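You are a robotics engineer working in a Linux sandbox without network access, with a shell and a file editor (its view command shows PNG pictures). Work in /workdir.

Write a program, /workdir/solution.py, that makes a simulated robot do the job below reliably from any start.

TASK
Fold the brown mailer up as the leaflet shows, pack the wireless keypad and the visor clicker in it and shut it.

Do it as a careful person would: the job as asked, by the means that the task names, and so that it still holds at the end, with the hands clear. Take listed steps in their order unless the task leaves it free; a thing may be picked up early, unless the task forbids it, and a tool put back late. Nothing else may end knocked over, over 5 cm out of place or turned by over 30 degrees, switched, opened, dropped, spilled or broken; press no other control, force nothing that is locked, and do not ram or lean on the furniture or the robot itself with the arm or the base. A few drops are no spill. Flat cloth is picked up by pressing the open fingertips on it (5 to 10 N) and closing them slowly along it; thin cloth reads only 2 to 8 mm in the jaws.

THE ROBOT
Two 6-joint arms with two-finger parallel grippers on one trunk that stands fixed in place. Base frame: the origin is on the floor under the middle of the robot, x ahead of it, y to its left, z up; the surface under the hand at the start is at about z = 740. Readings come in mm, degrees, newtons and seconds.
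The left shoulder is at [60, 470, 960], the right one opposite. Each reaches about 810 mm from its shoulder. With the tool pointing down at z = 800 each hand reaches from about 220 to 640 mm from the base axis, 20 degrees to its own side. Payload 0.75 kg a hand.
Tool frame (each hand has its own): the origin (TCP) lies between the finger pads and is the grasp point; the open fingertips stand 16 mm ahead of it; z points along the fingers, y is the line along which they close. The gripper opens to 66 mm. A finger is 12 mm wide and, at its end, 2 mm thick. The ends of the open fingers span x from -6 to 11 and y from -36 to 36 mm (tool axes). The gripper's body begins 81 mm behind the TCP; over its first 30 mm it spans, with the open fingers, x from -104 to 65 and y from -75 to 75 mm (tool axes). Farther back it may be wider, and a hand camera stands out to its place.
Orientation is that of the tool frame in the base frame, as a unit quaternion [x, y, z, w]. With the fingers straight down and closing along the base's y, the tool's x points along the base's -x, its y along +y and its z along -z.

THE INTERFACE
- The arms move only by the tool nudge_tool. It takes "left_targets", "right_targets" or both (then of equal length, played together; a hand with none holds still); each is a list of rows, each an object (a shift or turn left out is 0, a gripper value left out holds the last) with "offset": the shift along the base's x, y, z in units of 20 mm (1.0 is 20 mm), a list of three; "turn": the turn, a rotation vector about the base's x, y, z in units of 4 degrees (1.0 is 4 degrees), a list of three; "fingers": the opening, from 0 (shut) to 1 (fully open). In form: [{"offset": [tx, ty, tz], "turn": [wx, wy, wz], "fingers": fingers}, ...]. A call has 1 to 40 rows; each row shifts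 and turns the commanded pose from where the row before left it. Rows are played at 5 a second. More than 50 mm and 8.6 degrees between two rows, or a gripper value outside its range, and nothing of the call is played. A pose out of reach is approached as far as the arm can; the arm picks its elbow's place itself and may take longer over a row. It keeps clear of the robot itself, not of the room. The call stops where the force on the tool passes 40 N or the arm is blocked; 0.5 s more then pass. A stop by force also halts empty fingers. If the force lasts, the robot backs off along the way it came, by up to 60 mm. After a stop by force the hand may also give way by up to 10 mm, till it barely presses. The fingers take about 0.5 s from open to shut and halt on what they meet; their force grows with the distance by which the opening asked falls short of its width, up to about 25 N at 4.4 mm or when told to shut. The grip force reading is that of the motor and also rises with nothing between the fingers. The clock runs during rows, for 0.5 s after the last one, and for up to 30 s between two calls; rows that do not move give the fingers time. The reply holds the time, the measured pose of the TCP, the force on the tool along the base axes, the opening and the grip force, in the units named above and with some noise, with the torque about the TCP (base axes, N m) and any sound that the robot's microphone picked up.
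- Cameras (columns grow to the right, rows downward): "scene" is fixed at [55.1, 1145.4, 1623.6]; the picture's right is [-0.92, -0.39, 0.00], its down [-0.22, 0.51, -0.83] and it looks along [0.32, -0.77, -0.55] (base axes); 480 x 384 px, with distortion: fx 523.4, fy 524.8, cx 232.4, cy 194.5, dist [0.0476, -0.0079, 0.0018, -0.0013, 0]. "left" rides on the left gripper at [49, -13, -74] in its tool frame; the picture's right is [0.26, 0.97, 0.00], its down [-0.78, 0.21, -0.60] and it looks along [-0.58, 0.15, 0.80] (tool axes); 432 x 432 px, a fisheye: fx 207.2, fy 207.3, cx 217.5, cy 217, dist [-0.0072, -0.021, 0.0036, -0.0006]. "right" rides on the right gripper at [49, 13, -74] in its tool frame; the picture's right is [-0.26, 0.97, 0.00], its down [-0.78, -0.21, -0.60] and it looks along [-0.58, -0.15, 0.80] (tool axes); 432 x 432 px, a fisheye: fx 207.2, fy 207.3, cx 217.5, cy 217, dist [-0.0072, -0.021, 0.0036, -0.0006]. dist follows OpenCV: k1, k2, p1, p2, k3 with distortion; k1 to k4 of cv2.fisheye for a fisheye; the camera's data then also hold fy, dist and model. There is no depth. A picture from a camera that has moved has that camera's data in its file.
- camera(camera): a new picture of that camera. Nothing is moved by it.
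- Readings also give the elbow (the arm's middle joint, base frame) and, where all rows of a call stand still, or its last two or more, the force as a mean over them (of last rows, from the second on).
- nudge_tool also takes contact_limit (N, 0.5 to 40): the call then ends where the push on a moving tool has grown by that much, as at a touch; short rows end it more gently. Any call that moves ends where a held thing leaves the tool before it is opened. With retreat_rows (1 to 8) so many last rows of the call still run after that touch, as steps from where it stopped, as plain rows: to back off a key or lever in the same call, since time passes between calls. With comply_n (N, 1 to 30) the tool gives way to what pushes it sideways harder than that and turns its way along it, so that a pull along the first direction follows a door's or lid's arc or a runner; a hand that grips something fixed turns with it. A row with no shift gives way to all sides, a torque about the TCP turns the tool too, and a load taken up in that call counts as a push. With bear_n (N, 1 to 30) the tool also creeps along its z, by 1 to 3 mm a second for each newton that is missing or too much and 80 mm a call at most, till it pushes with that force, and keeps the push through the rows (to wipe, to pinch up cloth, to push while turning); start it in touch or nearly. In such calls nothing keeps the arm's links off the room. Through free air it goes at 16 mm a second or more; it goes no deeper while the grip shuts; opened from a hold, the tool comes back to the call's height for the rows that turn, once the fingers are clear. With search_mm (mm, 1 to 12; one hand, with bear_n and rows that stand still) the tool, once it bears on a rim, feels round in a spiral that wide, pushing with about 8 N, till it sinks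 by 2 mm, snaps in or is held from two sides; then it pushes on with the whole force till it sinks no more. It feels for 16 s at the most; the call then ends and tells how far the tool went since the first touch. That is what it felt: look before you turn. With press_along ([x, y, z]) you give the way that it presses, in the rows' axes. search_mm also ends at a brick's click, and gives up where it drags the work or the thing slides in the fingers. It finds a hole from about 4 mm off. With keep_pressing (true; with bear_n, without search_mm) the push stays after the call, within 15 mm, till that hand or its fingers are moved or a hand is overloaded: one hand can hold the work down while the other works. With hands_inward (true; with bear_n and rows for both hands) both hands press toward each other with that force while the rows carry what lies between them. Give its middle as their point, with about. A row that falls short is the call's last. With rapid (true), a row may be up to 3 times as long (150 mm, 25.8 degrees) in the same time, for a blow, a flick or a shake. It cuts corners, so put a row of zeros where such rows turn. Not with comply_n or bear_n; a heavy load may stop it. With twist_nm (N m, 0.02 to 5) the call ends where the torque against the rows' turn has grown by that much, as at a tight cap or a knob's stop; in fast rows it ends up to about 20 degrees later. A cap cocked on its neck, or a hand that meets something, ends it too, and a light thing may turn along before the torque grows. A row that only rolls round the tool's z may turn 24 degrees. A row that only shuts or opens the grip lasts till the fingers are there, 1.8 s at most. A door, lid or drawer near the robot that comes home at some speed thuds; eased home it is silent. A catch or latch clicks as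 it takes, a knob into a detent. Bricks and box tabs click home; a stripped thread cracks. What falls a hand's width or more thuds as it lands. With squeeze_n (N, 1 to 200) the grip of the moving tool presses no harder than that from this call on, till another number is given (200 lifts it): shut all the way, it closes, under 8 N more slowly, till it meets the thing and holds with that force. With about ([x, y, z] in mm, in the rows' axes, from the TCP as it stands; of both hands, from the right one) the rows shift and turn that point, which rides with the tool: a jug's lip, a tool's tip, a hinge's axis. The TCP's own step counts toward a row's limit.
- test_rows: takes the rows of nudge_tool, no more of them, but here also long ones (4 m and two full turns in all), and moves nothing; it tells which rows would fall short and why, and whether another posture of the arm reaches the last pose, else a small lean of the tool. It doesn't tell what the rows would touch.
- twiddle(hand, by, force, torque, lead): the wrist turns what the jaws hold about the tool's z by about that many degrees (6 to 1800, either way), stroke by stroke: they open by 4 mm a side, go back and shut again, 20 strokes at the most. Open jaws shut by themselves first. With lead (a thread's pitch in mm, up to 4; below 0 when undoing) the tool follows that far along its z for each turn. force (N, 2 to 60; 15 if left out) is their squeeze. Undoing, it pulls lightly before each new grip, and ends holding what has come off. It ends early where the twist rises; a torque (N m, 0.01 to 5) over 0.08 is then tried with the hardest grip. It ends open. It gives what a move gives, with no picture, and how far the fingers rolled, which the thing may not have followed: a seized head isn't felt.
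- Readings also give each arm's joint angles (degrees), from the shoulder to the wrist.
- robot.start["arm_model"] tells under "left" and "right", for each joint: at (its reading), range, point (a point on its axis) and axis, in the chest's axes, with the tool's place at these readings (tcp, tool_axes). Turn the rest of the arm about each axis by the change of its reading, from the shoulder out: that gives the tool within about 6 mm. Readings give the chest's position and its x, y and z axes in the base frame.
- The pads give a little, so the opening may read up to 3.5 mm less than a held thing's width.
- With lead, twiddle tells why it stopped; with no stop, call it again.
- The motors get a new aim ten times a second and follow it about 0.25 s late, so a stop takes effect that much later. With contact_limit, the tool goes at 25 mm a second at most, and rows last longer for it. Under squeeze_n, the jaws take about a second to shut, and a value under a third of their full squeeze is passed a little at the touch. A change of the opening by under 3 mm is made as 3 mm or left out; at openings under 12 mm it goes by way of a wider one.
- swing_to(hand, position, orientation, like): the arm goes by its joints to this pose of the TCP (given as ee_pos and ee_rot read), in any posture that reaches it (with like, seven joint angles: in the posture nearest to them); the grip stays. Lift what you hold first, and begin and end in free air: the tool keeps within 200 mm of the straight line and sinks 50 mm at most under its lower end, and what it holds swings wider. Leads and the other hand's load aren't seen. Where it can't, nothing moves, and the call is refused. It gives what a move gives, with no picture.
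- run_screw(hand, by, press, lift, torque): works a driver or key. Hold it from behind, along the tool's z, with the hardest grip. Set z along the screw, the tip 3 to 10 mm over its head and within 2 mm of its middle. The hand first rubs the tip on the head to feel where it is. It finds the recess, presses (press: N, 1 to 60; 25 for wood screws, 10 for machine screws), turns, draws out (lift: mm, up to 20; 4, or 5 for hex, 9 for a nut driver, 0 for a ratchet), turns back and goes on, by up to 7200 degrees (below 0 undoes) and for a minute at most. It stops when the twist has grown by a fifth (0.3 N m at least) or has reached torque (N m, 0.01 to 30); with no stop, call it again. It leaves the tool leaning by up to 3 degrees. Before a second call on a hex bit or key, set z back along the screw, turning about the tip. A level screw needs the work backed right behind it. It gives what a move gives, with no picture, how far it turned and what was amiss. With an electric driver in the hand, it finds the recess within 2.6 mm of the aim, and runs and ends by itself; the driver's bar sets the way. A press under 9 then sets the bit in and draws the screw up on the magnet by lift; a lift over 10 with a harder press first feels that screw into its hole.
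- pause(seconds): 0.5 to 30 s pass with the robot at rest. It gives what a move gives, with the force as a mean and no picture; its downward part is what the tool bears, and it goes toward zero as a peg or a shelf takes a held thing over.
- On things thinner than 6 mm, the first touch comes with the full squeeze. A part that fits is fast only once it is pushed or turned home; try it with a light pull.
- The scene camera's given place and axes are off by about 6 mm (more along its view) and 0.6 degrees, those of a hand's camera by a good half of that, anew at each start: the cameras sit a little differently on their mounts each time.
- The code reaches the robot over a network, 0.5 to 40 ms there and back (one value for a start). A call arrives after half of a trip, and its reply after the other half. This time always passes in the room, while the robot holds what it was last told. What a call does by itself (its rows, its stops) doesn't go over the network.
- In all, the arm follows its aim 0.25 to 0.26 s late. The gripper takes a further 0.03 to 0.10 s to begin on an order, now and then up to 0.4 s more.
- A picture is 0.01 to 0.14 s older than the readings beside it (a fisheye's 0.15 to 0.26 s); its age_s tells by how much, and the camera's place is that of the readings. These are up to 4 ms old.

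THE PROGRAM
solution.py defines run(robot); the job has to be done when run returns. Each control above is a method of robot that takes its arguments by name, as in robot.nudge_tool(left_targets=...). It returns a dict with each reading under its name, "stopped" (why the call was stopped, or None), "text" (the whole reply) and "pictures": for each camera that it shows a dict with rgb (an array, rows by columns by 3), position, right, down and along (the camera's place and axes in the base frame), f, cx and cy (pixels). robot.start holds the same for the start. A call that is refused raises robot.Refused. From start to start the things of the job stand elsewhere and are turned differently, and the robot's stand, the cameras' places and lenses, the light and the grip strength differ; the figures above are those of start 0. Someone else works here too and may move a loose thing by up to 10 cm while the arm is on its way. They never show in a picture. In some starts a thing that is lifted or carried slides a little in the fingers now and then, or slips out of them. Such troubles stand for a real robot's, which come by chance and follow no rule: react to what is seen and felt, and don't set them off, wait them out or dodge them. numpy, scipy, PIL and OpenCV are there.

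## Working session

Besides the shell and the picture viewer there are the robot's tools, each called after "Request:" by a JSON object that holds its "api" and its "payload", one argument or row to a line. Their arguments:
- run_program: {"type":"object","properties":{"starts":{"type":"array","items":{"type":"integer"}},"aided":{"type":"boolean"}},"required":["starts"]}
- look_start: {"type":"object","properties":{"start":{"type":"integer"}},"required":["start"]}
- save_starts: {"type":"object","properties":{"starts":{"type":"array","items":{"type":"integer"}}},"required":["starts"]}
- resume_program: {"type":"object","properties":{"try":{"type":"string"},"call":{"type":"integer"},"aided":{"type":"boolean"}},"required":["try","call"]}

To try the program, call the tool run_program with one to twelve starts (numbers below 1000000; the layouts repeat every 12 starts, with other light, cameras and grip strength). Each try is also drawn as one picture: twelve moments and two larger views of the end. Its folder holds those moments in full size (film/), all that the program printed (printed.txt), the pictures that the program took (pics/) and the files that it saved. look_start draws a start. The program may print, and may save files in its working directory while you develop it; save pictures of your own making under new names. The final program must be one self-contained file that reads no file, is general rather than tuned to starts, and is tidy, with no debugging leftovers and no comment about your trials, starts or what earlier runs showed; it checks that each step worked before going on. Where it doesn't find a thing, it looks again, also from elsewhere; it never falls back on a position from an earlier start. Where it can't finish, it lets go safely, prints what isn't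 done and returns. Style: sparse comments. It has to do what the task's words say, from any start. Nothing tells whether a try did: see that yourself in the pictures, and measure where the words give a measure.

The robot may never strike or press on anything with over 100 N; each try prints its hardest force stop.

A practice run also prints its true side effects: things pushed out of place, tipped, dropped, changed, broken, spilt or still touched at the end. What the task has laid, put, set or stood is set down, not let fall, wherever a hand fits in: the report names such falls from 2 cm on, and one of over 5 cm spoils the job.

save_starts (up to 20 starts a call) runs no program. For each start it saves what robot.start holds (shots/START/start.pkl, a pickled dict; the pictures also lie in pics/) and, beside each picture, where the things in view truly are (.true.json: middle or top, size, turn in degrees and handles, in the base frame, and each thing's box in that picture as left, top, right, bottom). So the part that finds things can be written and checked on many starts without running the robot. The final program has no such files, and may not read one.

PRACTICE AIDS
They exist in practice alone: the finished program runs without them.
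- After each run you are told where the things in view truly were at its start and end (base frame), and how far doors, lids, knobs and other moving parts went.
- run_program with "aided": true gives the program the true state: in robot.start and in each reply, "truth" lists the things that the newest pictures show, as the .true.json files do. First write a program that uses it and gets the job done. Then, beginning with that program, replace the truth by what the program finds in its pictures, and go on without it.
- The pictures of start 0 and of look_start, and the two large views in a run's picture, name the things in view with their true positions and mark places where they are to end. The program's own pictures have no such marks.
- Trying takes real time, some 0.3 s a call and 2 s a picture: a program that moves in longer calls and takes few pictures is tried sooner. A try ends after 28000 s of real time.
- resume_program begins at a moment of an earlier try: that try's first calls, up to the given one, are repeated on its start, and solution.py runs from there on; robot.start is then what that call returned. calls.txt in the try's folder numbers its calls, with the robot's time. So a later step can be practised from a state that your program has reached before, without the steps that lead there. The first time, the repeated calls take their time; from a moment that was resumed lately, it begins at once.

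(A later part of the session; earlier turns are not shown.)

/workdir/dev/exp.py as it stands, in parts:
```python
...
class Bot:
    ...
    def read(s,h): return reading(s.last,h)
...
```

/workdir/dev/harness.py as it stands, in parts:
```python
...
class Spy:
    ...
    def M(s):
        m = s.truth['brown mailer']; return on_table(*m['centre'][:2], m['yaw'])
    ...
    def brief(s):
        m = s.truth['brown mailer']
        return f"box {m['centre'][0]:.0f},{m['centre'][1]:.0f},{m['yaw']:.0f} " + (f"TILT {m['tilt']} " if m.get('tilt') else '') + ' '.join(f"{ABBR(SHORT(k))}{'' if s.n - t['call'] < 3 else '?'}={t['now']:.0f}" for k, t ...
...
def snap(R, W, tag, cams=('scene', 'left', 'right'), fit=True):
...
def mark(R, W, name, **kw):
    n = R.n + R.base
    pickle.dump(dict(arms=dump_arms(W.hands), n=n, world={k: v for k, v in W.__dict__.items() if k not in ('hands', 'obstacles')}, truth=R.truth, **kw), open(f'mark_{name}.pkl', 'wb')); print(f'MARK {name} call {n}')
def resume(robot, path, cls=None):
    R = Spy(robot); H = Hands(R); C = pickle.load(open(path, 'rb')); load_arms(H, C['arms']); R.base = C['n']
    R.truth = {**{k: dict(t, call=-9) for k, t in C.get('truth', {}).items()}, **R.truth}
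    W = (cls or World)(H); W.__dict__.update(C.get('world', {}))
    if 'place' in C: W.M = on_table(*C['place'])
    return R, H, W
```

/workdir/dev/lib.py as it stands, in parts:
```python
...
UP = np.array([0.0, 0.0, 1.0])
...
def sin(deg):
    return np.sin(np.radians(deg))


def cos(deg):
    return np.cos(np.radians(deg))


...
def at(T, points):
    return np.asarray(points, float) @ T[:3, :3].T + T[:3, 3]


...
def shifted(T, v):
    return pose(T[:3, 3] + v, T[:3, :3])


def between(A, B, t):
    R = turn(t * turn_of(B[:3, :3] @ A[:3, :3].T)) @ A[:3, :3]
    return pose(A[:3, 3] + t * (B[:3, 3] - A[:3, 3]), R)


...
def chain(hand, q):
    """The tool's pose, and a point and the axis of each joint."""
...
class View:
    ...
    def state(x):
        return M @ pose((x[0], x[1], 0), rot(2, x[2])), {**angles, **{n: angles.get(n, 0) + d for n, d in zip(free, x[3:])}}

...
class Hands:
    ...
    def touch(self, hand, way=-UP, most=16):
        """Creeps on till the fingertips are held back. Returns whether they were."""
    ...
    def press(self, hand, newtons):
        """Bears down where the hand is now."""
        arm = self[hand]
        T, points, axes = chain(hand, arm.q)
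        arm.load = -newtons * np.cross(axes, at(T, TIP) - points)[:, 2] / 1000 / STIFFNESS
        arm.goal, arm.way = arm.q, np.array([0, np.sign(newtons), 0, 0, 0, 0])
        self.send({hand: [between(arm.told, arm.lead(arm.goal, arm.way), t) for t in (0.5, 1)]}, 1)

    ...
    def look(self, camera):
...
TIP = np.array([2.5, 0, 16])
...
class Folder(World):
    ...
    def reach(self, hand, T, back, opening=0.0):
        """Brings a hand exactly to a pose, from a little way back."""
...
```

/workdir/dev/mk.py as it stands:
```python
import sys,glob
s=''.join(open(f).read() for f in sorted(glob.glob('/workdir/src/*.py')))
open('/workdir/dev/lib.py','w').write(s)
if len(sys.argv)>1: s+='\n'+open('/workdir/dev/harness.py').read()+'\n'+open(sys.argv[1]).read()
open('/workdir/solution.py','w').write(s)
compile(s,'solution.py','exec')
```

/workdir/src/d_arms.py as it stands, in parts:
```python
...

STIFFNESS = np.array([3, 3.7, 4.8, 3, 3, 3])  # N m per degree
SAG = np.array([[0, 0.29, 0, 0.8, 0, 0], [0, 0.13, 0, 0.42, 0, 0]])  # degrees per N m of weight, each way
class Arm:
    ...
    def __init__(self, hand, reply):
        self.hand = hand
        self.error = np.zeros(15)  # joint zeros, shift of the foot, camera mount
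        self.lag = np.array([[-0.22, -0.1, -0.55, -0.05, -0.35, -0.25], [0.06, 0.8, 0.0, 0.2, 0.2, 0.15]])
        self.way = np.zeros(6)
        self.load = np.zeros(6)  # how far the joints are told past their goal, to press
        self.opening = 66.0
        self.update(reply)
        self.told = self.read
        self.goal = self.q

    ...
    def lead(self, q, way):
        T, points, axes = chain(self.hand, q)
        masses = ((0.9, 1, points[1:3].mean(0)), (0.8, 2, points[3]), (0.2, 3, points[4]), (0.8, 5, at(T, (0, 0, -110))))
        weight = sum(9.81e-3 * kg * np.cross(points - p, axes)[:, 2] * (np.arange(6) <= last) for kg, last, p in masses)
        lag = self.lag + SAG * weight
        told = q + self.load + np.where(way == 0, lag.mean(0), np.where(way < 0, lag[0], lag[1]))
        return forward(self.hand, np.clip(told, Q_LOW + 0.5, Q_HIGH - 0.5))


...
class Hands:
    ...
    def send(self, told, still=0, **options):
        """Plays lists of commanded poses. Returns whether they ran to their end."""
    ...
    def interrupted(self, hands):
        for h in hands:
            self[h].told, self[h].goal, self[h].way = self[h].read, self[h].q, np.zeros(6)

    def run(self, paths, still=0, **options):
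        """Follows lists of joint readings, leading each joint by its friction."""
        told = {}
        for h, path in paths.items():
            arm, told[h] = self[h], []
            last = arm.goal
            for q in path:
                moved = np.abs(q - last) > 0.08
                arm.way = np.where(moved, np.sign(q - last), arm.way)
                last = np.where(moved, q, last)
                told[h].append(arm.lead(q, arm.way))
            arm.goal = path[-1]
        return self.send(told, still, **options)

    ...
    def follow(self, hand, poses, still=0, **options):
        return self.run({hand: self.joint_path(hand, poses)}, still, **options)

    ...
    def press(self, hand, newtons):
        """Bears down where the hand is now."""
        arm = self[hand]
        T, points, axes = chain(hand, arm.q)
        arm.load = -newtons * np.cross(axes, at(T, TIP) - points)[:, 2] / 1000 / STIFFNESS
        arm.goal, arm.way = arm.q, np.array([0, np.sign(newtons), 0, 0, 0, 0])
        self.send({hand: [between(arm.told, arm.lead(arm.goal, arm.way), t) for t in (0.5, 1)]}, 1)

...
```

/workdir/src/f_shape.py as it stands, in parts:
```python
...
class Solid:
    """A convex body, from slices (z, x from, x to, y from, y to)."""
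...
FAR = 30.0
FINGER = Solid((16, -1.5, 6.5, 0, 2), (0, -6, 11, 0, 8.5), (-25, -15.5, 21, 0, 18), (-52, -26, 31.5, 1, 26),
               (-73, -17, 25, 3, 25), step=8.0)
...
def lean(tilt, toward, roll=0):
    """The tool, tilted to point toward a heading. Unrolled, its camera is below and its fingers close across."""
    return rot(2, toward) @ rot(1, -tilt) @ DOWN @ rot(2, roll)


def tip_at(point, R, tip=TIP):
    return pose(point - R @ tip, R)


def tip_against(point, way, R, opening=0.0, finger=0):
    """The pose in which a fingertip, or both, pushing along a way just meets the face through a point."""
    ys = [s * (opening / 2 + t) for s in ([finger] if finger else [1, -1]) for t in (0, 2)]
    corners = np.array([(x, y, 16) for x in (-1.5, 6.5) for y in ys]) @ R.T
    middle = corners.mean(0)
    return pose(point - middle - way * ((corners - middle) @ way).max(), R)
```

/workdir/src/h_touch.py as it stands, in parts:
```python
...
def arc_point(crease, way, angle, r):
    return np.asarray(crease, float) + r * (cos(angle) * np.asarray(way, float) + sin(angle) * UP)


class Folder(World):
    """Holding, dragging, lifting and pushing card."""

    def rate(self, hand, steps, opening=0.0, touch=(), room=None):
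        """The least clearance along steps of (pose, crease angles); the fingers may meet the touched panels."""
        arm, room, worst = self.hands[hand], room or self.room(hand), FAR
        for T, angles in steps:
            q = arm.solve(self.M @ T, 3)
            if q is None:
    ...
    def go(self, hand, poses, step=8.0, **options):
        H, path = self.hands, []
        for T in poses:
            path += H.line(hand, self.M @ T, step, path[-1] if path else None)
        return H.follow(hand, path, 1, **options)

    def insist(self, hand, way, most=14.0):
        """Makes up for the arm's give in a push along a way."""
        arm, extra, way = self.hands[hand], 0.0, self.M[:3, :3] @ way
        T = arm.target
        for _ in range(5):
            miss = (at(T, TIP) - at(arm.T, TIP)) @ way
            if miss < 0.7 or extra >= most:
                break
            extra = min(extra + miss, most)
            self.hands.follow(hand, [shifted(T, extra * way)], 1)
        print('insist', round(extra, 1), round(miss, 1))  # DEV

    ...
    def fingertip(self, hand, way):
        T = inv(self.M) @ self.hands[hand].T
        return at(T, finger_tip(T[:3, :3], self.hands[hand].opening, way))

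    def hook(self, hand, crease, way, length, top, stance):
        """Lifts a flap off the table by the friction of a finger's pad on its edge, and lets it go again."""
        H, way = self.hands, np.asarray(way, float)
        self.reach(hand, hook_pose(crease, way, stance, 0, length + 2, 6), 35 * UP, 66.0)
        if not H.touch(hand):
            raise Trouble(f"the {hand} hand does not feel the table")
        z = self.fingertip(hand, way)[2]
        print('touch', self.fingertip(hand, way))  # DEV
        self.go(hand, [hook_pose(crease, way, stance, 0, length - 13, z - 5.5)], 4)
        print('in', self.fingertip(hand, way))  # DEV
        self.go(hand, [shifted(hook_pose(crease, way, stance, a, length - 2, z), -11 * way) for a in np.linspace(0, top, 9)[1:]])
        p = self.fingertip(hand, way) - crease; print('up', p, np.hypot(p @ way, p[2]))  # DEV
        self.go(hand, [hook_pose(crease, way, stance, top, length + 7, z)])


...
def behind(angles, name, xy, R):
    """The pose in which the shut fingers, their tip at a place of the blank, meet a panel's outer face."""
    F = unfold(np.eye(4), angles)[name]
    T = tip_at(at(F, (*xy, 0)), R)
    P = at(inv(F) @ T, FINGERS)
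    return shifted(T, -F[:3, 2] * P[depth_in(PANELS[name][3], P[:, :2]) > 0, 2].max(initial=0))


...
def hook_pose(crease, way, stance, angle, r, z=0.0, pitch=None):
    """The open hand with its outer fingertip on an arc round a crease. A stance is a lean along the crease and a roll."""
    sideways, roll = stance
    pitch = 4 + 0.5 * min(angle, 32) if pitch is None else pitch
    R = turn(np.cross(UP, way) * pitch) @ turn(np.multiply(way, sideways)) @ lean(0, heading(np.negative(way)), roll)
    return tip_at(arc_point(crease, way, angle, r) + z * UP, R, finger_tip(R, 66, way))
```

Request:
{"api": "resume_program", "payload": {
  "try": "019_start55",
  "call": 89,
  "aided": true
}}

```text
start 55: the program ran to its end; ended at 212 s after 43 calls; force stops 0; side effects: wj mailer is still touched; picture: runs/026_start55/film.png
truly, at the start (base frame, mm): brown mailer middle [315.0, 5.0, 741.0], turned -84.0 degrees; wireless keypad middle [530.0, -281.0, 749.0], turned -144.0 degrees; brown mailer inside top [319.0, 5.0, 743.0], turned -84.0 degrees; visor clicker middle [429.0, 254.0, 748.0], turned 108.0 degrees; brown mailer right back ear middle [411.0, -96.0, 741.0], turned to 0.0 degrees (shut 90.0, open 0.0); brown mailer right wall top middle [330.0, -148.0, 741.0], turned to 0.0 degrees (shut 90.0, open 0.0); brown mailer right inner wall middle [333.0, -181.0, 741.0], turned to 0.0 degrees (shut 90.0, open 0.0); brown mailer right outer wall middle [327.0, -114.0, 741.0], turned to -0.0 degrees (shut 90.0, open 0.0); brown mailer right lid wing middle [497.0, -77.0, 741.0], turned to 0.0 degrees (shut 90.0, open 0.0); brown mailer right front ear middle [240.0, -113.0, 741.0], turned to -0.0 degrees (shut 90.0, open 0.0);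 brown mailer back wall middle [401.0, 13.0, 741.0], turned to -0.0 degrees (shut 90.0, open 0.0); brown mailer lid middle [486.0, 22.0, 741.0], turned to -0.0 degrees (shut 90.0, open 0.0); brown mailer front wall middle [228.0, -4.0, 741.0], turned to 0.0 degrees (shut 90.0, open 0.0); brown mailer left outer wall middle [303.0, 123.0, 741.0], turned to -0.0 degrees (shut 90.0, open 0.0); brown mailer left front ear middle [219.0, 105.0, 741.0], turned to -0.0 degrees (shut 90.0, open 0.0); brown mailer left wall top middle [300.0, 157.0, 741.0], turned to 0.0 degrees (shut 90.0, open 0.0)
truly, at the end (base frame, mm): brown mailer middle [376.0, -27.0, 741.0], turned -89.0 degrees; brown mailer inside top [380.0, -26.0, 743.0], turned -89.0 degrees; visor clicker middle [429.0, 254.0, 748.0], turned 108.0 degrees; brown mailer left outer wall middle [373.0, 92.0, 742.0], turned to 0.1 degrees (shut 90.0, open 0.0); brown mailer left back ear middle [459.0, 85.0, 742.0], turned to 0.1 degrees (shut 90.0, open 0.0); brown mailer left wall top middle [373.0, 126.0, 742.0], turned to 0.7 degrees (shut 90.0, open 0.0); brown mailer back wall middle [463.0, -25.0, 741.0], turned to 0.0 degrees (shut 90.0, open 0.0); brown mailer right front ear middle [292.0, -138.0, 742.0], turned to 0.0 degrees (shut 90.0, open 0.0); brown mailer left front ear middle [288.0, 82.0, 742.0], turned to 0.1 degrees (shut 90.0, open 0.0); brown mailer left inner wall middle [372.0, 160.0, 742.0], turned to -0.0 degrees (shut 90.0, open 0.0); brown mailer right inner wall middle [379.0, -213.0, 742.0], turned to -0.0 degrees (shut 90.0, open 0.0); brown mailer front wall middle [289.0, -28.0, 742.0], turned to 0.1 degrees (shut 90.0, open 0.0); brown mailer right wall top middle [378.0, -179.0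, 742.0], turned to 0.6 degrees (shut 90.0, open 0.0); brown mailer right outer wall middle [378.0, -146.0, 742.0], turned to -0.0 degrees (shut 90.0, open 0.0); brown mailer left lid wing middle [547.0, 76.0, 742.0], turned to 0.0 degrees (shut 90.0, open 0.0); brown mailer lid middle [548.0, -23.0, 742.0], turned to -0.0 degrees (shut 90.0, open 0.0)
truly, parts that move: brown mailer right back ear turns from 90 (shut) to 0 (open) degrees: 0 at the start, 0 to 0.1 on the way, 0.1 at the end; brown mailer right wall top turns from 90 (shut) to 0 (open) degrees: 0 at the start, 0 to 0.6 on the way, 0.6 at the end; brown mailer right inner wall turns from 90 (shut) to 0 (open) degrees: 0 at the start, 0 to 0 on the way, -0 at the end; brown mailer right outer wall turns from 90 (shut) to 0 (open) degrees: -0 at the start, -0 to -0 on the way, -0 at the end; brown mailer right lid wing turns from 90 (shut) to 0 (open) degrees: 0 at the start, 0 to 0 on the way, 0 at the end; brown mailer right front ear turns from 90 (shut) to 0 (open) degrees: -0 at the start, -0 to -0 on the way, 0 at the end; brown mailer back wall turns from 90 (shut) to 0 (open) degrees: -0 at the start, -0 to -0 on the way, 0 at the end; brown mailer lid turns from 90 (shut) to 0 (open) degrees: -0 at the start, -0 to -0 on the way, -0 at the end
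, -24) [ -4.1 -14.7  19.9] [ 265.3 -215.4  743.6]
(0, -14, -24) [ 3.6  6.6 26.2] [ 265.1 -215.6  743.5]
(10, 10, -24) [-12.  -13.3  22.3] [ 265.5 -215.6  743.6]
(-10, -10, -24) [14.6  6.8 21.9] [ 264.9 -215.3  743.6]
(0, 0, -24) [ 2.6 -1.  21.6] [ 265.2 -215.6  743.5]
(0, 0, -5) [-3.4 -2.4  2.4] [ 266.2 -215.4  743.6]
  [25] ODD right hand out of reach, approached as far as the arm can: row 36 (row 36: the arm would meet the robot's body; short by 8.0 mm and 1.0 degrees)
  [26] ODD right hand out of reach, approached as far as the arm can: row 1 (row 1: the arm would meet the robot's body; short by 7.0 mm and 0.0 degrees)
  [31] ODD right hand out of reach, approached as far as the arm can: row 1 (row 1: the arm would meet the robot's body; short by 7.0 mm and 1.0 degrees)
(0, 0, -10) [-1.6 -2.5  2.5] [ 270.5 -213.2  782.2]
  [33] ODD right hand out of reach, approached as far as the arm can: row 1 (row 1: the arm would meet the robot's body; short by 12.0 mm and 2.0 degrees)
(0, 0, -24) [-0.9 -1.8  2.4] [ 270.5 -213.1  782.2]
  [34] ODD right hand out of reach, approached as far as the arm can: row 1 (row 1: the arm would meet the robot's body; short by 9.0 mm and 1.0 degrees)
(14, 0, -24) [-2.7 -4.4  1.2] [ 270.3 -215.   780.7]
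  [35] ODD right hand out of reach, approached as far as the arm can: row 1 (row 1: the arm would meet the robot's body; short by 18.0 mm and 3.0 degrees)
(-14, 0, -24) [-2.2 -4.1  2. ] [ 270.4 -214.9  780.6]
  [36] ODD right hand out of reach, approached as far as the arm can: row 1 (row 1: the arm would meet the robot's body; short by 10.0 mm and 1.0 degrees)
(0, 14, -24) [-2.4 -3.9  2.9] [ 270.5 -214.8  780.6]
  [37] ODD right hand out of reach, approached as far as the arm can: row 1 (row 1: the arm would meet the robot's body; short by 29.0 mm and 4.0 degrees)
(0, -14, -24) [-1.9 -4.4  1.7] [ 270.6 -214.7  780.7]
(10, 10, -24) [-1.6 -2.4  1.9] [ 275.1 -212.2  780.1]
  [39] ODD right hand out of reach, approached as far as the arm can: row 1 (row 1: the arm would meet the robot's body; short by 29.0 mm and 4.0 degrees)
(-10, -10, -24) [-0.3 -2.3  2.9] [ 275.1 -212.2  780.1]
  [40] ODD right hand out of reach, approached as far as the arm can: row 1 (row 1: the arm would meet the robot's body; short by 12.0 mm and 2.0 degrees)
(0, 0, -24) [-1.1 -1.5  1.8] [ 275.1 -212.1  780.1]
(0, 0, -5) [-1.9 -2.7 -0.3] [ 274.8 -211.7  780.1]
1 2.61 0.42 1.32
2 4.24 0.54 3.57
3 5.71 1.11 3.73
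4 0.38 0.37 0.5
5 2.96 0.35 1.11
6 0.04 0.07 0.08
```

```bash
cd /workdir && python3 - <<'EOF'
s=open('src/d_arms.py').read()
s=s.replace("STIFFNESS = np.array([3, 3.7, 4.8, 3, 3, 3])","STIFFNESS = np.array([2.8, 3.9, 5, 3, 3, 3])")
s=s.replace("        self.load = np.zeros(6)  # how far the joints are told past their goal, to press\n","        self.push = np.zeros(3)  # the force that the fingertips are to exert\n")
s=s.replace("""        told = q + self.load + np.where""","""        load = np.cross(axes, at(T, TIP) - points) @ self.push / 1000 / STIFFNESS
        told = q + load + np.where""")
s=s.replace('''    def run(self, paths, still=0, **options):
        """Follows lists of joint readings, leading each joint by its friction."""''','''    def run(self, paths, still=0, pushes=None, **options):
        """Follows lists of joint readings, leading each joint by its friction. Pushes are forces along the way."""''')
s=s.replace("""            for q in path:
                moved""","""            for i, q in enumerate(path):
                arm.push = arm.push if pushes is None else pushes[i]
                moved""")
s=s.replace("""            self[h].told, self[h].goal, self[h].way = self[h].read, self[h].q, np.zeros(6)
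""","""            arm = self[h]
            arm.told, arm.goal, arm.way, arm.push = arm.read, arm.q, np.zeros(6), np.zeros(3)
""")
a=s.index("        T, points, axes = chain(hand, arm.q)\n        arm.load");b=s.index("        self.send({hand: [between(arm.told")
s=s[:a]+"        arm.goal, arm.way, arm.push = arm.q, np.array([0, np.sign(newtons), 0, 0, 0, 0]), -newtons * UP\n"+s[b:]
open('src/d_arms.py','w').write(s)
s=open('src/h_touch.py').read()
a=s.index('    def go(');b=s.index('    def insist(')
s=s[:a]+'''    def go(self, hand, poses, step=8.0, forces=None):
        """Moves through poses, exerting a force at each."""
        H, path, pushes = self.hands, [], [self.hands[hand].push]
        for T, force in zip(poses, np.zeros((len(poses), 3)) if forces is None else forces):
            line = H.line(hand, self.M @ T, step, path[-1] if path else None)
            path += line
            pushes += list(np.linspace(pushes[-1], self.M[:3, :3] @ force, len(line) + 1)[1:])
        return H.follow(hand, path, 1, pushes=pushes[1:])

'''+s[b:]
a=s.index("        self.go(hand, [hook_pose(crease, way, stance, 0, length - 13");b=s.index("        p = self.fingertip(hand, way) - crease; print('up'")
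s=s[:a]+'''        self.go(hand, [hook_pose(crease, way, stance, 0, r, z) for r in (length + 1, length - 2)], 2, [-5 * UP - 4 * way, -5 * UP - (PRE + 3) * way])
        print('in', self.fingertip(hand, way), inv(self.M)[:3,:3] @ H[hand].force)  # DEV
        angles = np.r_[0, 1.5, 3, np.linspace(6, top, 8)]
        self.go(hand, [hook_pose(crease, way, stance, a, length - 2, z) for a in angles], 6,
                [arc_point(0, way, a, -PRE) + arc_point(0, way, a + 90, a / 18) for a in angles])
'''+s[b:]
s=s.replace("class Folder(World):","PRE = 7.0\n\n\nclass Folder(World):")
open('src/h_touch.py','w').write(s)
EOF
cat > dev/e5.py <<'EOF'
def run(robot):
    R,H,W=resume(robot,'/workdir/runs/024_start55/mark_held.pkl',Folder);H['left'].push=-24*UP
    c,w,st=(104,56.5,0),(0,1,0),(15,90)
    for k in range(2):
        W.hook('right',c,w,58,48,st);snap(R,W,'hooked');a0=W.angles['back']
        if a0>13: break
    mark(R,W,'hooked')
EOF
python3 dev/mk.py dev/e5.py
```

```text
(no output)
```

Request:
{"api": "resume_program", "payload": {
  "try": "024_start55",
  "call": 106,
  "aided": true
}}

```text
start 55: the program ran to its end; ended at 209 s after 30 calls; force stops 0; side effects: wj mailer is still touched; picture: runs/027_start55/film.png
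truly, at the start (base frame, mm): brown mailer middle [315.0, 5.0, 741.0], turned -84.0 degrees; wireless keypad middle [530.0, -281.0, 749.0], turned -144.0 degrees; brown mailer inside top [319.0, 5.0, 743.0], turned -84.0 degrees; visor clicker middle [429.0, 254.0, 748.0], turned 108.0 degrees; brown mailer right back ear middle [411.0, -96.0, 741.0], turned to 0.0 degrees (shut 90.0, open 0.0); brown mailer right wall top middle [330.0, -148.0, 741.0], turned to 0.0 degrees (shut 90.0, open 0.0); brown mailer right inner wall middle [333.0, -181.0, 741.0], turned to 0.0 degrees (shut 90.0, open 0.0); brown mailer right outer wall middle [327.0, -114.0, 741.0], turned to -0.0 degrees (shut 90.0, open 0.0); brown mailer right lid wing middle [497.0, -77.0, 741.0], turned to 0.0 degrees (shut 90.0, open 0.0); brown mailer right front ear middle [240.0, -113.0, 741.0], turned to -0.0 degrees (shut 90.0, open 0.0); brown mailer back wall middle [401.0, 13.0, 741.0], turned to -0.0 degrees (shut 90.0, open 0.0); brown mailer lid middle [486.0, 22.0, 741.0], turned to -0.0 degrees (shut 90.0, open 0.0); brown mailer front wall middle [228.0, -4.0, 741.0], turned to 0.0 degrees (shut 90.0, open 0.0); brown mailer left outer wall middle [303.0, 123.0, 741.0], turned to -0.0 degrees (shut 90.0, open 0.0); brown mailer left front ear middle [219.0, 105.0, 741.0], turned to -0.0 degrees (shut 90.0, open 0.0); brown mailer left wall top middle [300.0, 157.0, 741.0], turned to 0.0 degrees (shut 90.0, open 0.0)
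truly, at the end (base frame, mm): brown mailer middle [375.0, -26.0, 741.0], turned -89.0 degrees; wireless keypad middle [530.0, -281.0, 749.0], turned -144.0 degrees; brown mailer inside top [379.0, -26.0, 743.0], turned -89.0 degrees; visor clicker middle [429.0, 254.0, 748.0], turned 108.0 degrees; brown mailer front wall middle [288.0, -27.0, 742.0], turned to 0.1 degrees (shut 90.0, open 0.0); brown mailer right back ear middle [462.0, -135.0, 741.0], turned to 0.0 degrees (shut 90.0, open 0.0); brown mailer right front ear middle [291.0, -137.0, 742.0], turned to 0.0 degrees (shut 90.0, open 0.0); brown mailer right outer wall middle [376.0, -145.0, 742.0], turned to 0.0 degrees (shut 90.0, open 0.0); brown mailer right wall top middle [377.0, -179.0, 742.0], turned to 0.6 degrees (shut 90.0, open 0.0); brown mailer right lid wing middle [549.0, -124.0, 742.0], turned to 0.0 degrees (shut 90.0, open 0.0); brown mailer back wall middle [462.0, -25.0, 742.0], turned to -0.0 degrees (shut 90.0, open 0.0); brown mailer right inner wall middle [377.0, -212.0, 742.0], turned to -0.0 degrees (shut 90.0, open 0.0); brown mailer left front ear middle [288.0, 83.0, 742.0], turned to 0.1 degrees (shut 90.0, open 0.0); brown mailer lid middle [548.0, -24.0, 742.0], turned to 0.0 degrees (shut 90.0, open 0.0); brown mailer left outer wall middle [374.0, 93.0, 742.0], turned to 0.0 degrees (shut 90.0, open 0.0); brown mailer left wall top middle [373.0, 127.0, 742.0], turned to 0.7 degrees (shut 90.0, open 0.0)
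truly, parts that move: brown mailer right back ear turns from 90 (shut) to 0 (open) degrees: 0 at the start, 0 to 0.1 on the way, 0 at the end; brown mailer right wall top turns from 90 (shut) to 0 (open) degrees: 0 at the start, 0 to 0.6 on the way, 0.6 at the end; brown mailer right inner wall turns from 90 (shut) to 0 (open) degrees: 0 at the start, 0 to 0 on the way, -0 at the end; brown mailer right outer wall turns from 90 (shut) to 0 (open) degrees: -0 at the start, -0 to -0 on the way, 0 at the end; brown mailer right lid wing turns from 90 (shut) to 0 (open) degrees: 0 at the start, 0 to 0 on the way, 0 at the end; brown mailer right front ear turns from 90 (shut) to 0 (open) degrees: -0 at the start, -0 to -0 on the way, 0 at the end; brown mailer back wall turns from 90 (shut) to 0 (open) degrees: -0 at the start, -0 to -0 on the way, -0 at the end; brown mailer lid turns from 90 (shut) to 0 (open) degrees: -0 at the start, -0 to -0 on the way, 0 at the end
touch [104.2 117.4   3.6]
in [105.4 114.3   3.8] [-4.7 17.4 -0.3]
up [-2.  27.9 38. ] 47.115013776427574
[14] hooked: box 376,-26,-89  | fit [-1.8  1.5] 0.2 0.80
touch [103.4 116.6   3.3]
in [106.2 113.1   3.6] [-3.9 20.8 -2. ]
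up [-2.  28.1 39. ] 48.10448896235077
[30] hooked: box 375,-26,-89  | fit [-1.5  1.1] -0.0 0.79
MARK hooked call 136
```

```bash
cd /workdir && cat > dev/e6.py <<'EOF'
def run(robot):
    R,H,W=resume(robot,'/workdir/runs/024_start55/mark_held.pkl',Folder);H['left'].push=-24*UP;h='right';w=np.array([0,1.,0])
    for x,y in ((104,100),(104,118),(104,122),(112,126),(122,122),(132,112),(145,118),(95,119)):
        W.reach(h,hook_pose((x,0,0),w,(15,90),0,y,7),12*UP,66.);H.touch(h);H.press(h,6);print(x,y,W.fingertip(h,w),H[h].force)
        if y==118 and x==104: snap(R,W,'notch',('right',),False)
        H.press(h,0)
EOF
python3 dev/mk.py dev/e6.py
```

```text
(no output)
```

Request:
{"api": "resume_program", "payload": {
  "try": "024_start55",
  "call": 106,
  "aided": true
}}

```text
start 55: the program ran to its end; ended at 259 s after 91 calls; force stops 0; side effects: wj mailer is still touched; picture: runs/028_start55/film.png
truly, at the start (base frame, mm): brown mailer middle [315.0, 5.0, 741.0], turned -84.0 degrees; wireless keypad middle [530.0, -281.0, 749.0], turned -144.0 degrees; brown mailer inside top [319.0, 5.0, 743.0], turned -84.0 degrees; visor clicker middle [429.0, 254.0, 748.0], turned 108.0 degrees; brown mailer right back ear middle [411.0, -96.0, 741.0], turned to 0.0 degrees (shut 90.0, open 0.0); brown mailer right wall top middle [330.0, -148.0, 741.0], turned to 0.0 degrees (shut 90.0, open 0.0); brown mailer right inner wall middle [333.0, -181.0, 741.0], turned to 0.0 degrees (shut 90.0, open 0.0); brown mailer right outer wall middle [327.0, -114.0, 741.0], turned to -0.0 degrees (shut 90.0, open 0.0); brown mailer right lid wing middle [497.0, -77.0, 741.0], turned to 0.0 degrees (shut 90.0, open 0.0); brown mailer right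 front ear middle [240.0, -113.0, 741.0], turned to -0.0 degrees (shut 90.0, open 0.0); brown mailer back wall middle [401.0, 13.0, 741.0], turned to -0.0 degrees (shut 90.0, open 0.0); brown mailer lid middle [486.0, 22.0, 741.0], turned to -0.0 degrees (shut 90.0, open 0.0); brown mailer front wall middle [228.0, -4.0, 741.0], turned to 0.0 degrees (shut 90.0, open 0.0); brown mailer left outer wall middle [303.0, 123.0, 741.0], turned to -0.0 degrees (shut 90.0, open 0.0); brown mailer left front ear middle [219.0, 105.0, 741.0], turned to -0.0 degrees (shut 90.0, open 0.0); brown mailer left wall top middle [300.0, 157.0, 741.0], turned to 0.0 degrees (shut 90.0, open 0.0)
truly, at the end (base frame, mm): brown mailer middle [376.0, -26.0, 741.0], turned -89.0 degrees; wireless keypad middle [530.0, -281.0, 749.0], turned -144.0 degrees; brown mailer inside top [380.0, -25.0, 743.0], turned -89.0 degrees; visor clicker middle [429.0, 254.0, 748.0], turned 108.0 degrees; brown mailer right back ear middle [463.0, -134.0, 741.0], turned to 0.0 degrees (shut 90.0, open 0.0); brown mailer front wall middle [289.0, -27.0, 742.0], turned to 0.1 degrees (shut 90.0, open 0.0); brown mailer right front ear middle [292.0, -137.0, 742.0], turned to 0.1 degrees (shut 90.0, open 0.0); brown mailer right lid wing middle [550.0, -122.0, 742.0], turned to 0.0 degrees (shut 90.0, open 0.0); brown mailer right outer wall middle [378.0, -145.0, 742.0], turned to 0.1 degrees (shut 90.0, open 0.0); brown mailer back wall middle [463.0, -24.0, 742.0], turned to -0.0 degrees (shut 90.0, open 0.0); brown mailer right wall top middle [378.0, -178.0, 742.0], turned to 0.6 degrees (shut 90.0, open 0.0); brown mailer right inner wall middle [379.0, -212.0, 742.0], turned to -0.0 degrees (shut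 90.0, open 0.0); brown mailer lid middle [548.0, -23.0, 742.0], turned to -0.0 degrees (shut 90.0, open 0.0); brown mailer left front ear middle [288.0, 83.0, 742.0], turned to 0.1 degrees (shut 90.0, open 0.0); brown mailer left outer wall middle [373.0, 93.0, 742.0], turned to 0.0 degrees (shut 90.0, open 0.0); brown mailer tuck flap middle [630.0, -21.0, 742.0], turned to -0.0 degrees (shut 90.0, open 0.0)
truly, parts that move: brown mailer right back ear turns from 90 (shut) to 0 (open) degrees: 0 at the start, -0.1 to 0.1 on the way, 0 at the end; brown mailer right wall top turns from 90 (shut) to 0 (open) degrees: 0 at the start, 0 to 0.6 on the way, 0.6 at the end; brown mailer right inner wall turns from 90 (shut) to 0 (open) degrees: 0 at the start, 0 to 0 on the way, -0 at the end; brown mailer right outer wall turns from 90 (shut) to 0 (open) degrees: -0 at the start, -0 to 0.1 on the way, 0.1 at the end; brown mailer right lid wing turns from 90 (shut) to 0 (open) degrees: 0 at the start, 0 to 0 on the way, 0 at the end; brown mailer right front ear turns from 90 (shut) to 0 (open) degrees: -0 at the start, -0 to 0.1 on the way, 0.1 at the end; brown mailer back wall turns from 90 (shut) to 0 (open) degrees: -0 at the start, -0 to -0 on the way, -0 at the end; brown mailer lid turns from 90 (shut) to 0 (open) degrees: -0 at the start, -0 to -0 on the way, -0 at the end
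104 100 [103.2  99.4   6. ] [-0.7 -1.6 13.4]
104 118 [104.3 118.1   3.4] [-3.8 -2.5 12.8]
[21] notch: box 376,-26,-89  
104 122 [104.3 123.8   3.5] [-3.8 -2.9 13.8]
112 126 [111.4 128.9   3.4] [-2.2 -2.7 11.5]
122 122 [120.7 123.    3.4] [-6.5 -4.8  9.9]
132 112 [131.2 113.5   3.4] [-2.5 -1.8 11.3]
145 118 [144.2 119.3   3.6] [ 0.5 -0.5 12.5]
95 119 [ 94.8 119.7   3.4] [ 1.   0.7 12.6]
```

```bash
cd /workdir && cat > dev/e6.py <<'EOF'
def run(robot):
    R,H,W=resume(robot,'/workdir/runs/024_start55/mark_held.pkl',Folder);H['left'].push=-24*UP;h='right';w=np.array([0,1.,0])
    P=lambda y,z: hook_pose((104,0,0),w,(15,90),0,y,z)
    for y in (113,111,109,106):
        W.reach(h,P(y,9),10*UP,66.);H.touch(h);print(y,W.fingertip(h,w));H.press(h,0)
    W.reach(h,P(119,7),12*UP,66.);H.touch(h)
    for y in (118,116,114,112,110,108,106,104):
        W.go(h,[P(y,3.4)],2,[-3*UP]);print(y,W.fingertip(h,w),inv(W.M)[:3,:3]@H[h].force)
    snap(R,W,'notch')
    for z in (4,5,6,7,8,10,12,15):
        W.go(h,[P(104,z)],2);H.look(h);print(z,W.fingertip(h,w),inv(W.M)[:3,:3]@H[h].force,R.brief())
EOF
python3 dev/mk.py dev/e6.py
```

```text
(no output)
```

Request:
{"api": "resume_program", "payload": {
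  "try": "024_start55",
  "call": 106,
  "aided": true
}}

```text
start 55: the program ran to its end; ended at 229 s after 67 calls; force stops 0; side effects: wj mailer is still touched; picture: runs/029_start55/film.png
truly, at the start (base frame, mm): brown mailer middle [315.0, 5.0, 741.0], turned -84.0 degrees; wireless keypad middle [530.0, -281.0, 749.0], turned -144.0 degrees; brown mailer inside top [319.0, 5.0, 743.0], turned -84.0 degrees; visor clicker middle [429.0, 254.0, 748.0], turned 108.0 degrees; brown mailer right back ear middle [411.0, -96.0, 741.0], turned to 0.0 degrees (shut 90.0, open 0.0); brown mailer right wall top middle [330.0, -148.0, 741.0], turned to 0.0 degrees (shut 90.0, open 0.0); brown mailer right inner wall middle [333.0, -181.0, 741.0], turned to 0.0 degrees (shut 90.0, open 0.0); brown mailer right outer wall middle [327.0, -114.0, 741.0], turned to -0.0 degrees (shut 90.0, open 0.0); brown mailer right lid wing middle [497.0, -77.0, 741.0], turned to 0.0 degrees (shut 90.0, open 0.0); brown mailer right front ear middle [240.0, -113.0, 741.0], turned to -0.0 degrees (shut 90.0, open 0.0); brown mailer back wall middle [401.0, 13.0, 741.0], turned to -0.0 degrees (shut 90.0, open 0.0); brown mailer lid middle [486.0, 22.0, 741.0], turned to -0.0 degrees (shut 90.0, open 0.0); brown mailer front wall middle [228.0, -4.0, 741.0], turned to 0.0 degrees (shut 90.0, open 0.0); brown mailer left outer wall middle [303.0, 123.0, 741.0], turned to -0.0 degrees (shut 90.0, open 0.0); brown mailer left front ear middle [219.0, 105.0, 741.0], turned to -0.0 degrees (shut 90.0, open 0.0); brown mailer left wall top middle [300.0, 157.0, 741.0], turned to 0.0 degrees (shut 90.0, open 0.0)
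truly, at the end (base frame, mm): brown mailer middle [376.0, -26.0, 741.0], turned -89.0 degrees; wireless keypad middle [530.0, -281.0, 749.0], turned -144.0 degrees; brown mailer inside top [380.0, -26.0, 743.0], turned -89.0 degrees; visor clicker middle [429.0, 254.0, 748.0], turned 108.0 degrees; brown mailer right back ear middle [463.0, -134.0, 741.0], turned to 0.0 degrees (shut 90.0, open 0.0); brown mailer front wall middle [289.0, -27.0, 742.0], turned to 0.1 degrees (shut 90.0, open 0.0); brown mailer right outer wall middle [377.0, -145.0, 742.0], turned to 0.0 degrees (shut 90.0, open 0.0); brown mailer right front ear middle [292.0, -137.0, 742.0], turned to 0.1 degrees (shut 90.0, open 0.0); brown mailer right wall top middle [378.0, -179.0, 742.0], turned to 0.6 degrees (shut 90.0, open 0.0); brown mailer right lid wing middle [550.0, -122.0, 742.0], turned to 0.0 degrees (shut 90.0, open 0.0); brown mailer back wall middle [463.0, -24.0, 742.0], turned to -0.0 degrees (shut 90.0, open 0.0); brown mailer right inner wall middle [379.0, -212.0, 742.0], turned to -0.0 degrees (shut 90.0, open 0.0); brown mailer lid middle [548.0, -23.0, 742.0], turned to 0.0 degrees (shut 90.0, open 0.0); brown mailer left front ear middle [288.0, 83.0, 742.0], turned to 0.1 degrees (shut 90.0, open 0.0); brown mailer left outer wall middle [374.0, 93.0, 742.0], turned to 0.0 degrees (shut 90.0, open 0.0); brown mailer left wall top middle [373.0, 127.0, 742.0], turned to 0.7 degrees (shut 90.0, open 0.0)
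truly, parts that move: brown mailer right back ear turns from 90 (shut) to 0 (open) degrees: 0 at the start, 0 to 0.6 on the way, 0 at the end; brown mailer right wall top turns from 90 (shut) to 0 (open) degrees: 0 at the start, 0 to 0.6 on the way, 0.6 at the end; brown mailer right inner wall turns from 90 (shut) to 0 (open) degrees: 0 at the start, 0 to 0 on the way, -0 at the end; brown mailer right outer wall turns from 90 (shut) to 0 (open) degrees: -0 at the start, -0 to -0 on the way, 0 at the end; brown mailer right lid wing turns from 90 (shut) to 0 (open) degrees: 0 at the start, 0 to 0 on the way, 0 at the end; brown mailer right front ear turns from 90 (shut) to 0 (open) degrees: -0 at the start, -0 to 0.1 on the way, 0.1 at the end; brown mailer back wall turns from 90 (shut) to 0 (open) degrees: -0 at the start, -0 to -0 on the way, -0 at the end; brown mailer lid turns from 90 (shut) to 0 (open) degrees: -0 at the start, -0 to -0 on the way, 0 at the end
113 [104.3 113.    6.2]
111 [103.5 111.1   6.3]
109 [102.4 110.5   6.1]
106 [103.5 106.5   6.2]
118 [104.4 119.3   3.9] [-4.5  7.  -3.3]
116 [105.3 117.5   3.6] [-5.1  9.2 -2.8]
114 [105.6 115.6   3.7] [-4.8  9.2 -2.7]
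112 [106.1 114.5   3.7] [-4.4 10.2 -3.3]
110 [106.9 114.1   4.4] [-5.6 11.1 -3.6]
108 [107.2 113.9   4.9] [-5.3 12.5 -2.7]
106 [107.2 113.7   5.2] [-5.4 12.7 -3.1]
104 [106.8 111.4   6.6] [-2.5  8.1  0.2]
[51] notch: box 376,-26,-89  | fit [-3.2 -0.5] 0.6 0.62
4 [103.6 106.6   7.6] [ 1.5  0.7 -3.2] box 376,-26,-89 
5 [103.4 106.3   7.8] [ 1.9 -1.9 -3.5] box 376,-26,-89 
6 [103.2 106.5   8.4] [ 0.2 -0.  -3.4] box 376,-26,-89 
7 [103.1 106.5   8.8] [-2.3  3.7 -3.3] box 376,-26,-89 
8 [103.  106.3   9.3] [-2.2  3.2 -4.2] box 376,-26,-89 
10 [102.3 106.2  14.3] [-0.4 -0.7 -3.8] box 376,-26,-89 
12 [102.6 105.6  14.6] [-0.5  0.8 -4.2] box 376,-26,-89 
15 [102.7 104.9  15.1] [ 0.9 -0.4 -4.2] box 376,-26,-89
```

```bash
cd /workdir && cat > dev/e6.py <<'EOF'
def run(robot):
    R,H,W=resume(robot,'/workdir/runs/024_start55/mark_held.pkl',Folder);H['left'].push=-24*UP;h='right';w=np.array([0,1.,0])
    for side,pitch,roll,pre in ((0,4,90,7),(0,12,90,7),(0,22,90,7),(0,-4,90,7),(15,12,90,7),(0,12,90,3),(0,12,-90,7),(0,4,-90,7)):
        P=lambda y,z: hook_pose((104,0,0),w,(side,roll),0,y,z,pitch)
        try:
            W.reach(h,P(117.5,8),25*UP,66.);H.touch(h);p0=W.fingertip(h,w);z=p0[2]
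            W.go(h,[P(116,z),P(113.5,z)],2,[-6*UP-3*w,-6*UP-(pre+4)*w]);p1=W.fingertip(h,w)
            W.go(h,[P(113.5,z+d) for d in (0,2,4,6,8)],2,[-pre*w]*5);p2=W.fingertip(h,w);H.look(h)
            print(side,pitch,roll,pre,p0[1:],p1[1:],p2[1:],R.brief()[15:])
            W.go(h,[P(120,z+8),P(120,30)])
        except Trouble as e: print(side,pitch,roll,e)
EOF
python3 dev/mk.py dev/e6.py
```

```text
(no output)
```

Request:
{"api": "resume_program", "payload": {
  "try": "024_start55",
  "call": 106,
  "aided": true
}}

```text
start 55: the program ran to its end; ended at 314 s after 124 calls; force stops 0; side effects: wj mailer is still touched; picture: runs/030_start55/film.png
truly, at the start (base frame, mm): brown mailer middle [315.0, 5.0, 741.0], turned -84.0 degrees; wireless keypad middle [530.0, -281.0, 749.0], turned -144.0 degrees; brown mailer inside top [319.0, 5.0, 743.0], turned -84.0 degrees; visor clicker middle [429.0, 254.0, 748.0], turned 108.0 degrees; brown mailer right back ear middle [411.0, -96.0, 741.0], turned to 0.0 degrees (shut 90.0, open 0.0); brown mailer right wall top middle [330.0, -148.0, 741.0], turned to 0.0 degrees (shut 90.0, open 0.0); brown mailer right inner wall middle [333.0, -181.0, 741.0], turned to 0.0 degrees (shut 90.0, open 0.0); brown mailer right outer wall middle [327.0, -114.0, 741.0], turned to -0.0 degrees (shut 90.0, open 0.0); brown mailer right lid wing middle [497.0, -77.0, 741.0], turned to 0.0 degrees (shut 90.0, open 0.0); brown mailer right front ear middle [240.0, -113.0, 741.0], turned to -0.0 degrees (shut 90.0, open 0.0); brown mailer back wall middle [401.0, 13.0, 741.0], turned to -0.0 degrees (shut 90.0, open 0.0); brown mailer lid middle [486.0, 22.0, 741.0], turned to -0.0 degrees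 (shut 90.0, open 0.0); brown mailer front wall middle [228.0, -4.0, 741.0], turned to 0.0 degrees (shut 90.0, open 0.0); brown mailer left outer wall middle [303.0, 123.0, 741.0], turned to -0.0 degrees (shut 90.0, open 0.0); brown mailer left front ear middle [219.0, 105.0, 741.0], turned to -0.0 degrees (shut 90.0, open 0.0); brown mailer left wall top middle [300.0, 157.0, 741.0], turned to 0.0 degrees (shut 90.0, open 0.0)
truly, at the end (base frame, mm): brown mailer middle [375.0, -26.0, 741.0], turned -90.0 degrees; wireless keypad middle [530.0, -281.0, 749.0], turned -144.0 degrees; brown mailer inside top [379.0, -26.0, 743.0], turned -90.0 degrees; visor clicker middle [429.0, 254.0, 748.0], turned 108.0 degrees; brown mailer right back ear middle [461.0, -135.0, 742.0], turned to 0.6 degrees (shut 90.0, open 0.0); brown mailer front wall middle [288.0, -27.0, 742.0], turned to 0.1 degrees (shut 90.0, open 0.0); brown mailer right front ear middle [290.0, -137.0, 742.0], turned to 0.1 degrees (shut 90.0, open 0.0); brown mailer right outer wall middle [376.0, -145.0, 742.0], turned to 0.1 degrees (shut 90.0, open 0.0); brown mailer right lid wing middle [549.0, -124.0, 742.0], turned to 0.0 degrees (shut 90.0, open 0.0); brown mailer right wall top middle [376.0, -179.0, 742.0], turned to 0.5 degrees (shut 90.0, open 0.0); brown mailer back wall middle [462.0, -25.0, 742.0], turned to 0.0 degrees (shut 90.0, open 0.0); brown mailer right inner wall middle [376.0, -212.0, 742.0], turned to -0.0 degrees (shut 90.0, open 0.0); brown mailer lid middle [547.0, -25.0, 742.0], turned to -0.1 degrees (shut 90.0, open 0.0); brown mailer left front ear middle [288.0, 83.0, 742.0], turned to 0.0 degrees (shut 90.0, open 0.0); brown mailer left outer wall middle [374.0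, 93.0, 742.0], turned to 0.0 degrees (shut 90.0, open 0.0); brown mailer left wall top middle [374.0, 127.0, 742.0], turned to 0.6 degrees (shut 90.0, open 0.0)
truly, parts that move: brown mailer right back ear turns from 90 (shut) to 0 (open) degrees: 0 at the start, 0 to 5.9 on the way, 0.6 at the end; brown mailer right wall top turns from 90 (shut) to 0 (open) degrees: 0 at the start, 0 to 0.6 on the way, 0.5 at the end; brown mailer right inner wall turns from 90 (shut) to 0 (open) degrees: 0 at the start, 0 to 0 on the way, -0 at the end; brown mailer right outer wall turns from 90 (shut) to 0 (open) degrees: -0 at the start, -0 to 0.1 on the way, 0.1 at the end; brown mailer right lid wing turns from 90 (shut) to 0 (open) degrees: 0 at the start, 0 to 0 on the way, 0 at the end; brown mailer right front ear turns from 90 (shut) to 0 (open) degrees: -0 at the start, -0 to 0.1 on the way, 0.1 at the end; brown mailer back wall turns from 90 (shut) to 0 (open) degrees: -0 at the start, -0 to 6 on the way, 0 at the end; brown mailer lid turns from 90 (shut) to 0 (open) degrees: -0 at the start, -0.1 to 0.4 on the way, -0.1 at the end
0 4 90 7 [117.3   1.9] [114.3   2. ] [113.9   7.9]  back=5 Rbe=5
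0 12 90 7 [118.5   2.2] [114.    2.1] [113.7   8.3]  back=5 Rbe=4
0 22 90 7 [118.7   2.5] [113.8   2.9] [113.7   8.2]  back=4 Rbe=4
0 -4 90 7 [120.2   9. ] [107.6   8.7] [102.1   9. ]  
15 12 90 7 [117.1   3.8] [113.    3.8] [103.6   7.1]  
0 12 90 3 [119.4   2.2] [113.7   2.3] [113.    9.2]  back=5 Rbe=6
0 12 -90 7 [116.5   1.8] [113.3   2.3] [113.    8.7]  back=6 Rbe=4
0 4 -90 7 [117.    1.7] [113.3   2.1] [112.7   9. ]  back=6 Rbe=5
```

```bash
cd /workdir
python3 - <<'EOF'
s=open('src/h_touch.py').read()
s=s.replace("PRE = 7.0","PRE = 6.0").replace("pitch = 4 + 0.5 * min(angle, 32) if","pitch = 9 + 0.35 * min(angle, 32) if")
s=s.replace("hook_pose(crease, way, stance, 0, length + 2, 6), 35","hook_pose(crease, way, stance, 0, length + 3, 7), 35")
s=s.replace("[-5 * UP - 4 * way, -5 * UP - (PRE + 3) * way]","[-6 * UP - 3 * way, -6 * UP - (PRE + 4) * way]")
open('src/h_touch.py','w').write(s)
s=open('src/f_shape.py').read()
s=s.replace("Solid((16, -1.5, 6.5, 0, 2), (0, -6, 11, 0, 8.5)","Solid((16, -3, 8, 0, 2), (0, -6.5, 11.5, 0, 8.5)").replace("for x in (-1.5, 6.5)","for x in (-3, 8)")
open('src/f_shape.py','w').write(s)
EOF
cat > dev/e5.py <<'EOF'
def wall(a):
    t,hd,ro,x=[np.interp(a,(18,30,45,60,75,90,110,128),v) for v in ((48,56,62,68,70,70,62,58),(180,178,178,182,200,210,210,210),(0,0,0,0,10,20,20,20),(79,77,74,72,72,72,72,72))]
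    return behind({'back':a},'back',(x,98),lean(t,hd,ro))
def run(robot):
    R,H,W=resume(robot,'/workdir/runs/024_start55/mark_held.pkl',Folder);H['left'].push=-24*UP
    c,w,st=(104,56.5,0),(0,1,0),(0,-90)
    for k in range(2):
        W.hook('right',c,w,58,52,st);snap(R,W,'hooked');a0=W.angles['back']
        if a0>12: break
    mark(R,W,'hooked');assert a0>12
    T=wall(a0);T[2,3]+=max(0,6-at(T,TIP)[2]);p=at(T,TIP);print(p)
    W.reach('right',tip_at(p+(50,0,2),lean(38,180)),(5,0,45));W.go('right',[T],5);print(state(W,'right'));snap(R,W,'under')
    for lo,hi in ((a0,45),(45,85),(85,123)):
        W.go('right',[wall(a) for a in np.linspace(lo,hi,6)[1:]]);print(state(W,'right'));snap(R,W,f'a{hi}')
    W.insist('right',np.array([0,-sin(123),cos(123)]));R.pause(seconds=8);snap(R,W,'over')
    W.go('right',[wall(a) for a in range(115,59,-10)]+[shifted(wall(60),(50,10,10))]);snap(R,W,'back')
    mark(R,W,'back')
EOF
python3 dev/mk.py dev/e5.py
```

```text
(no output)
```

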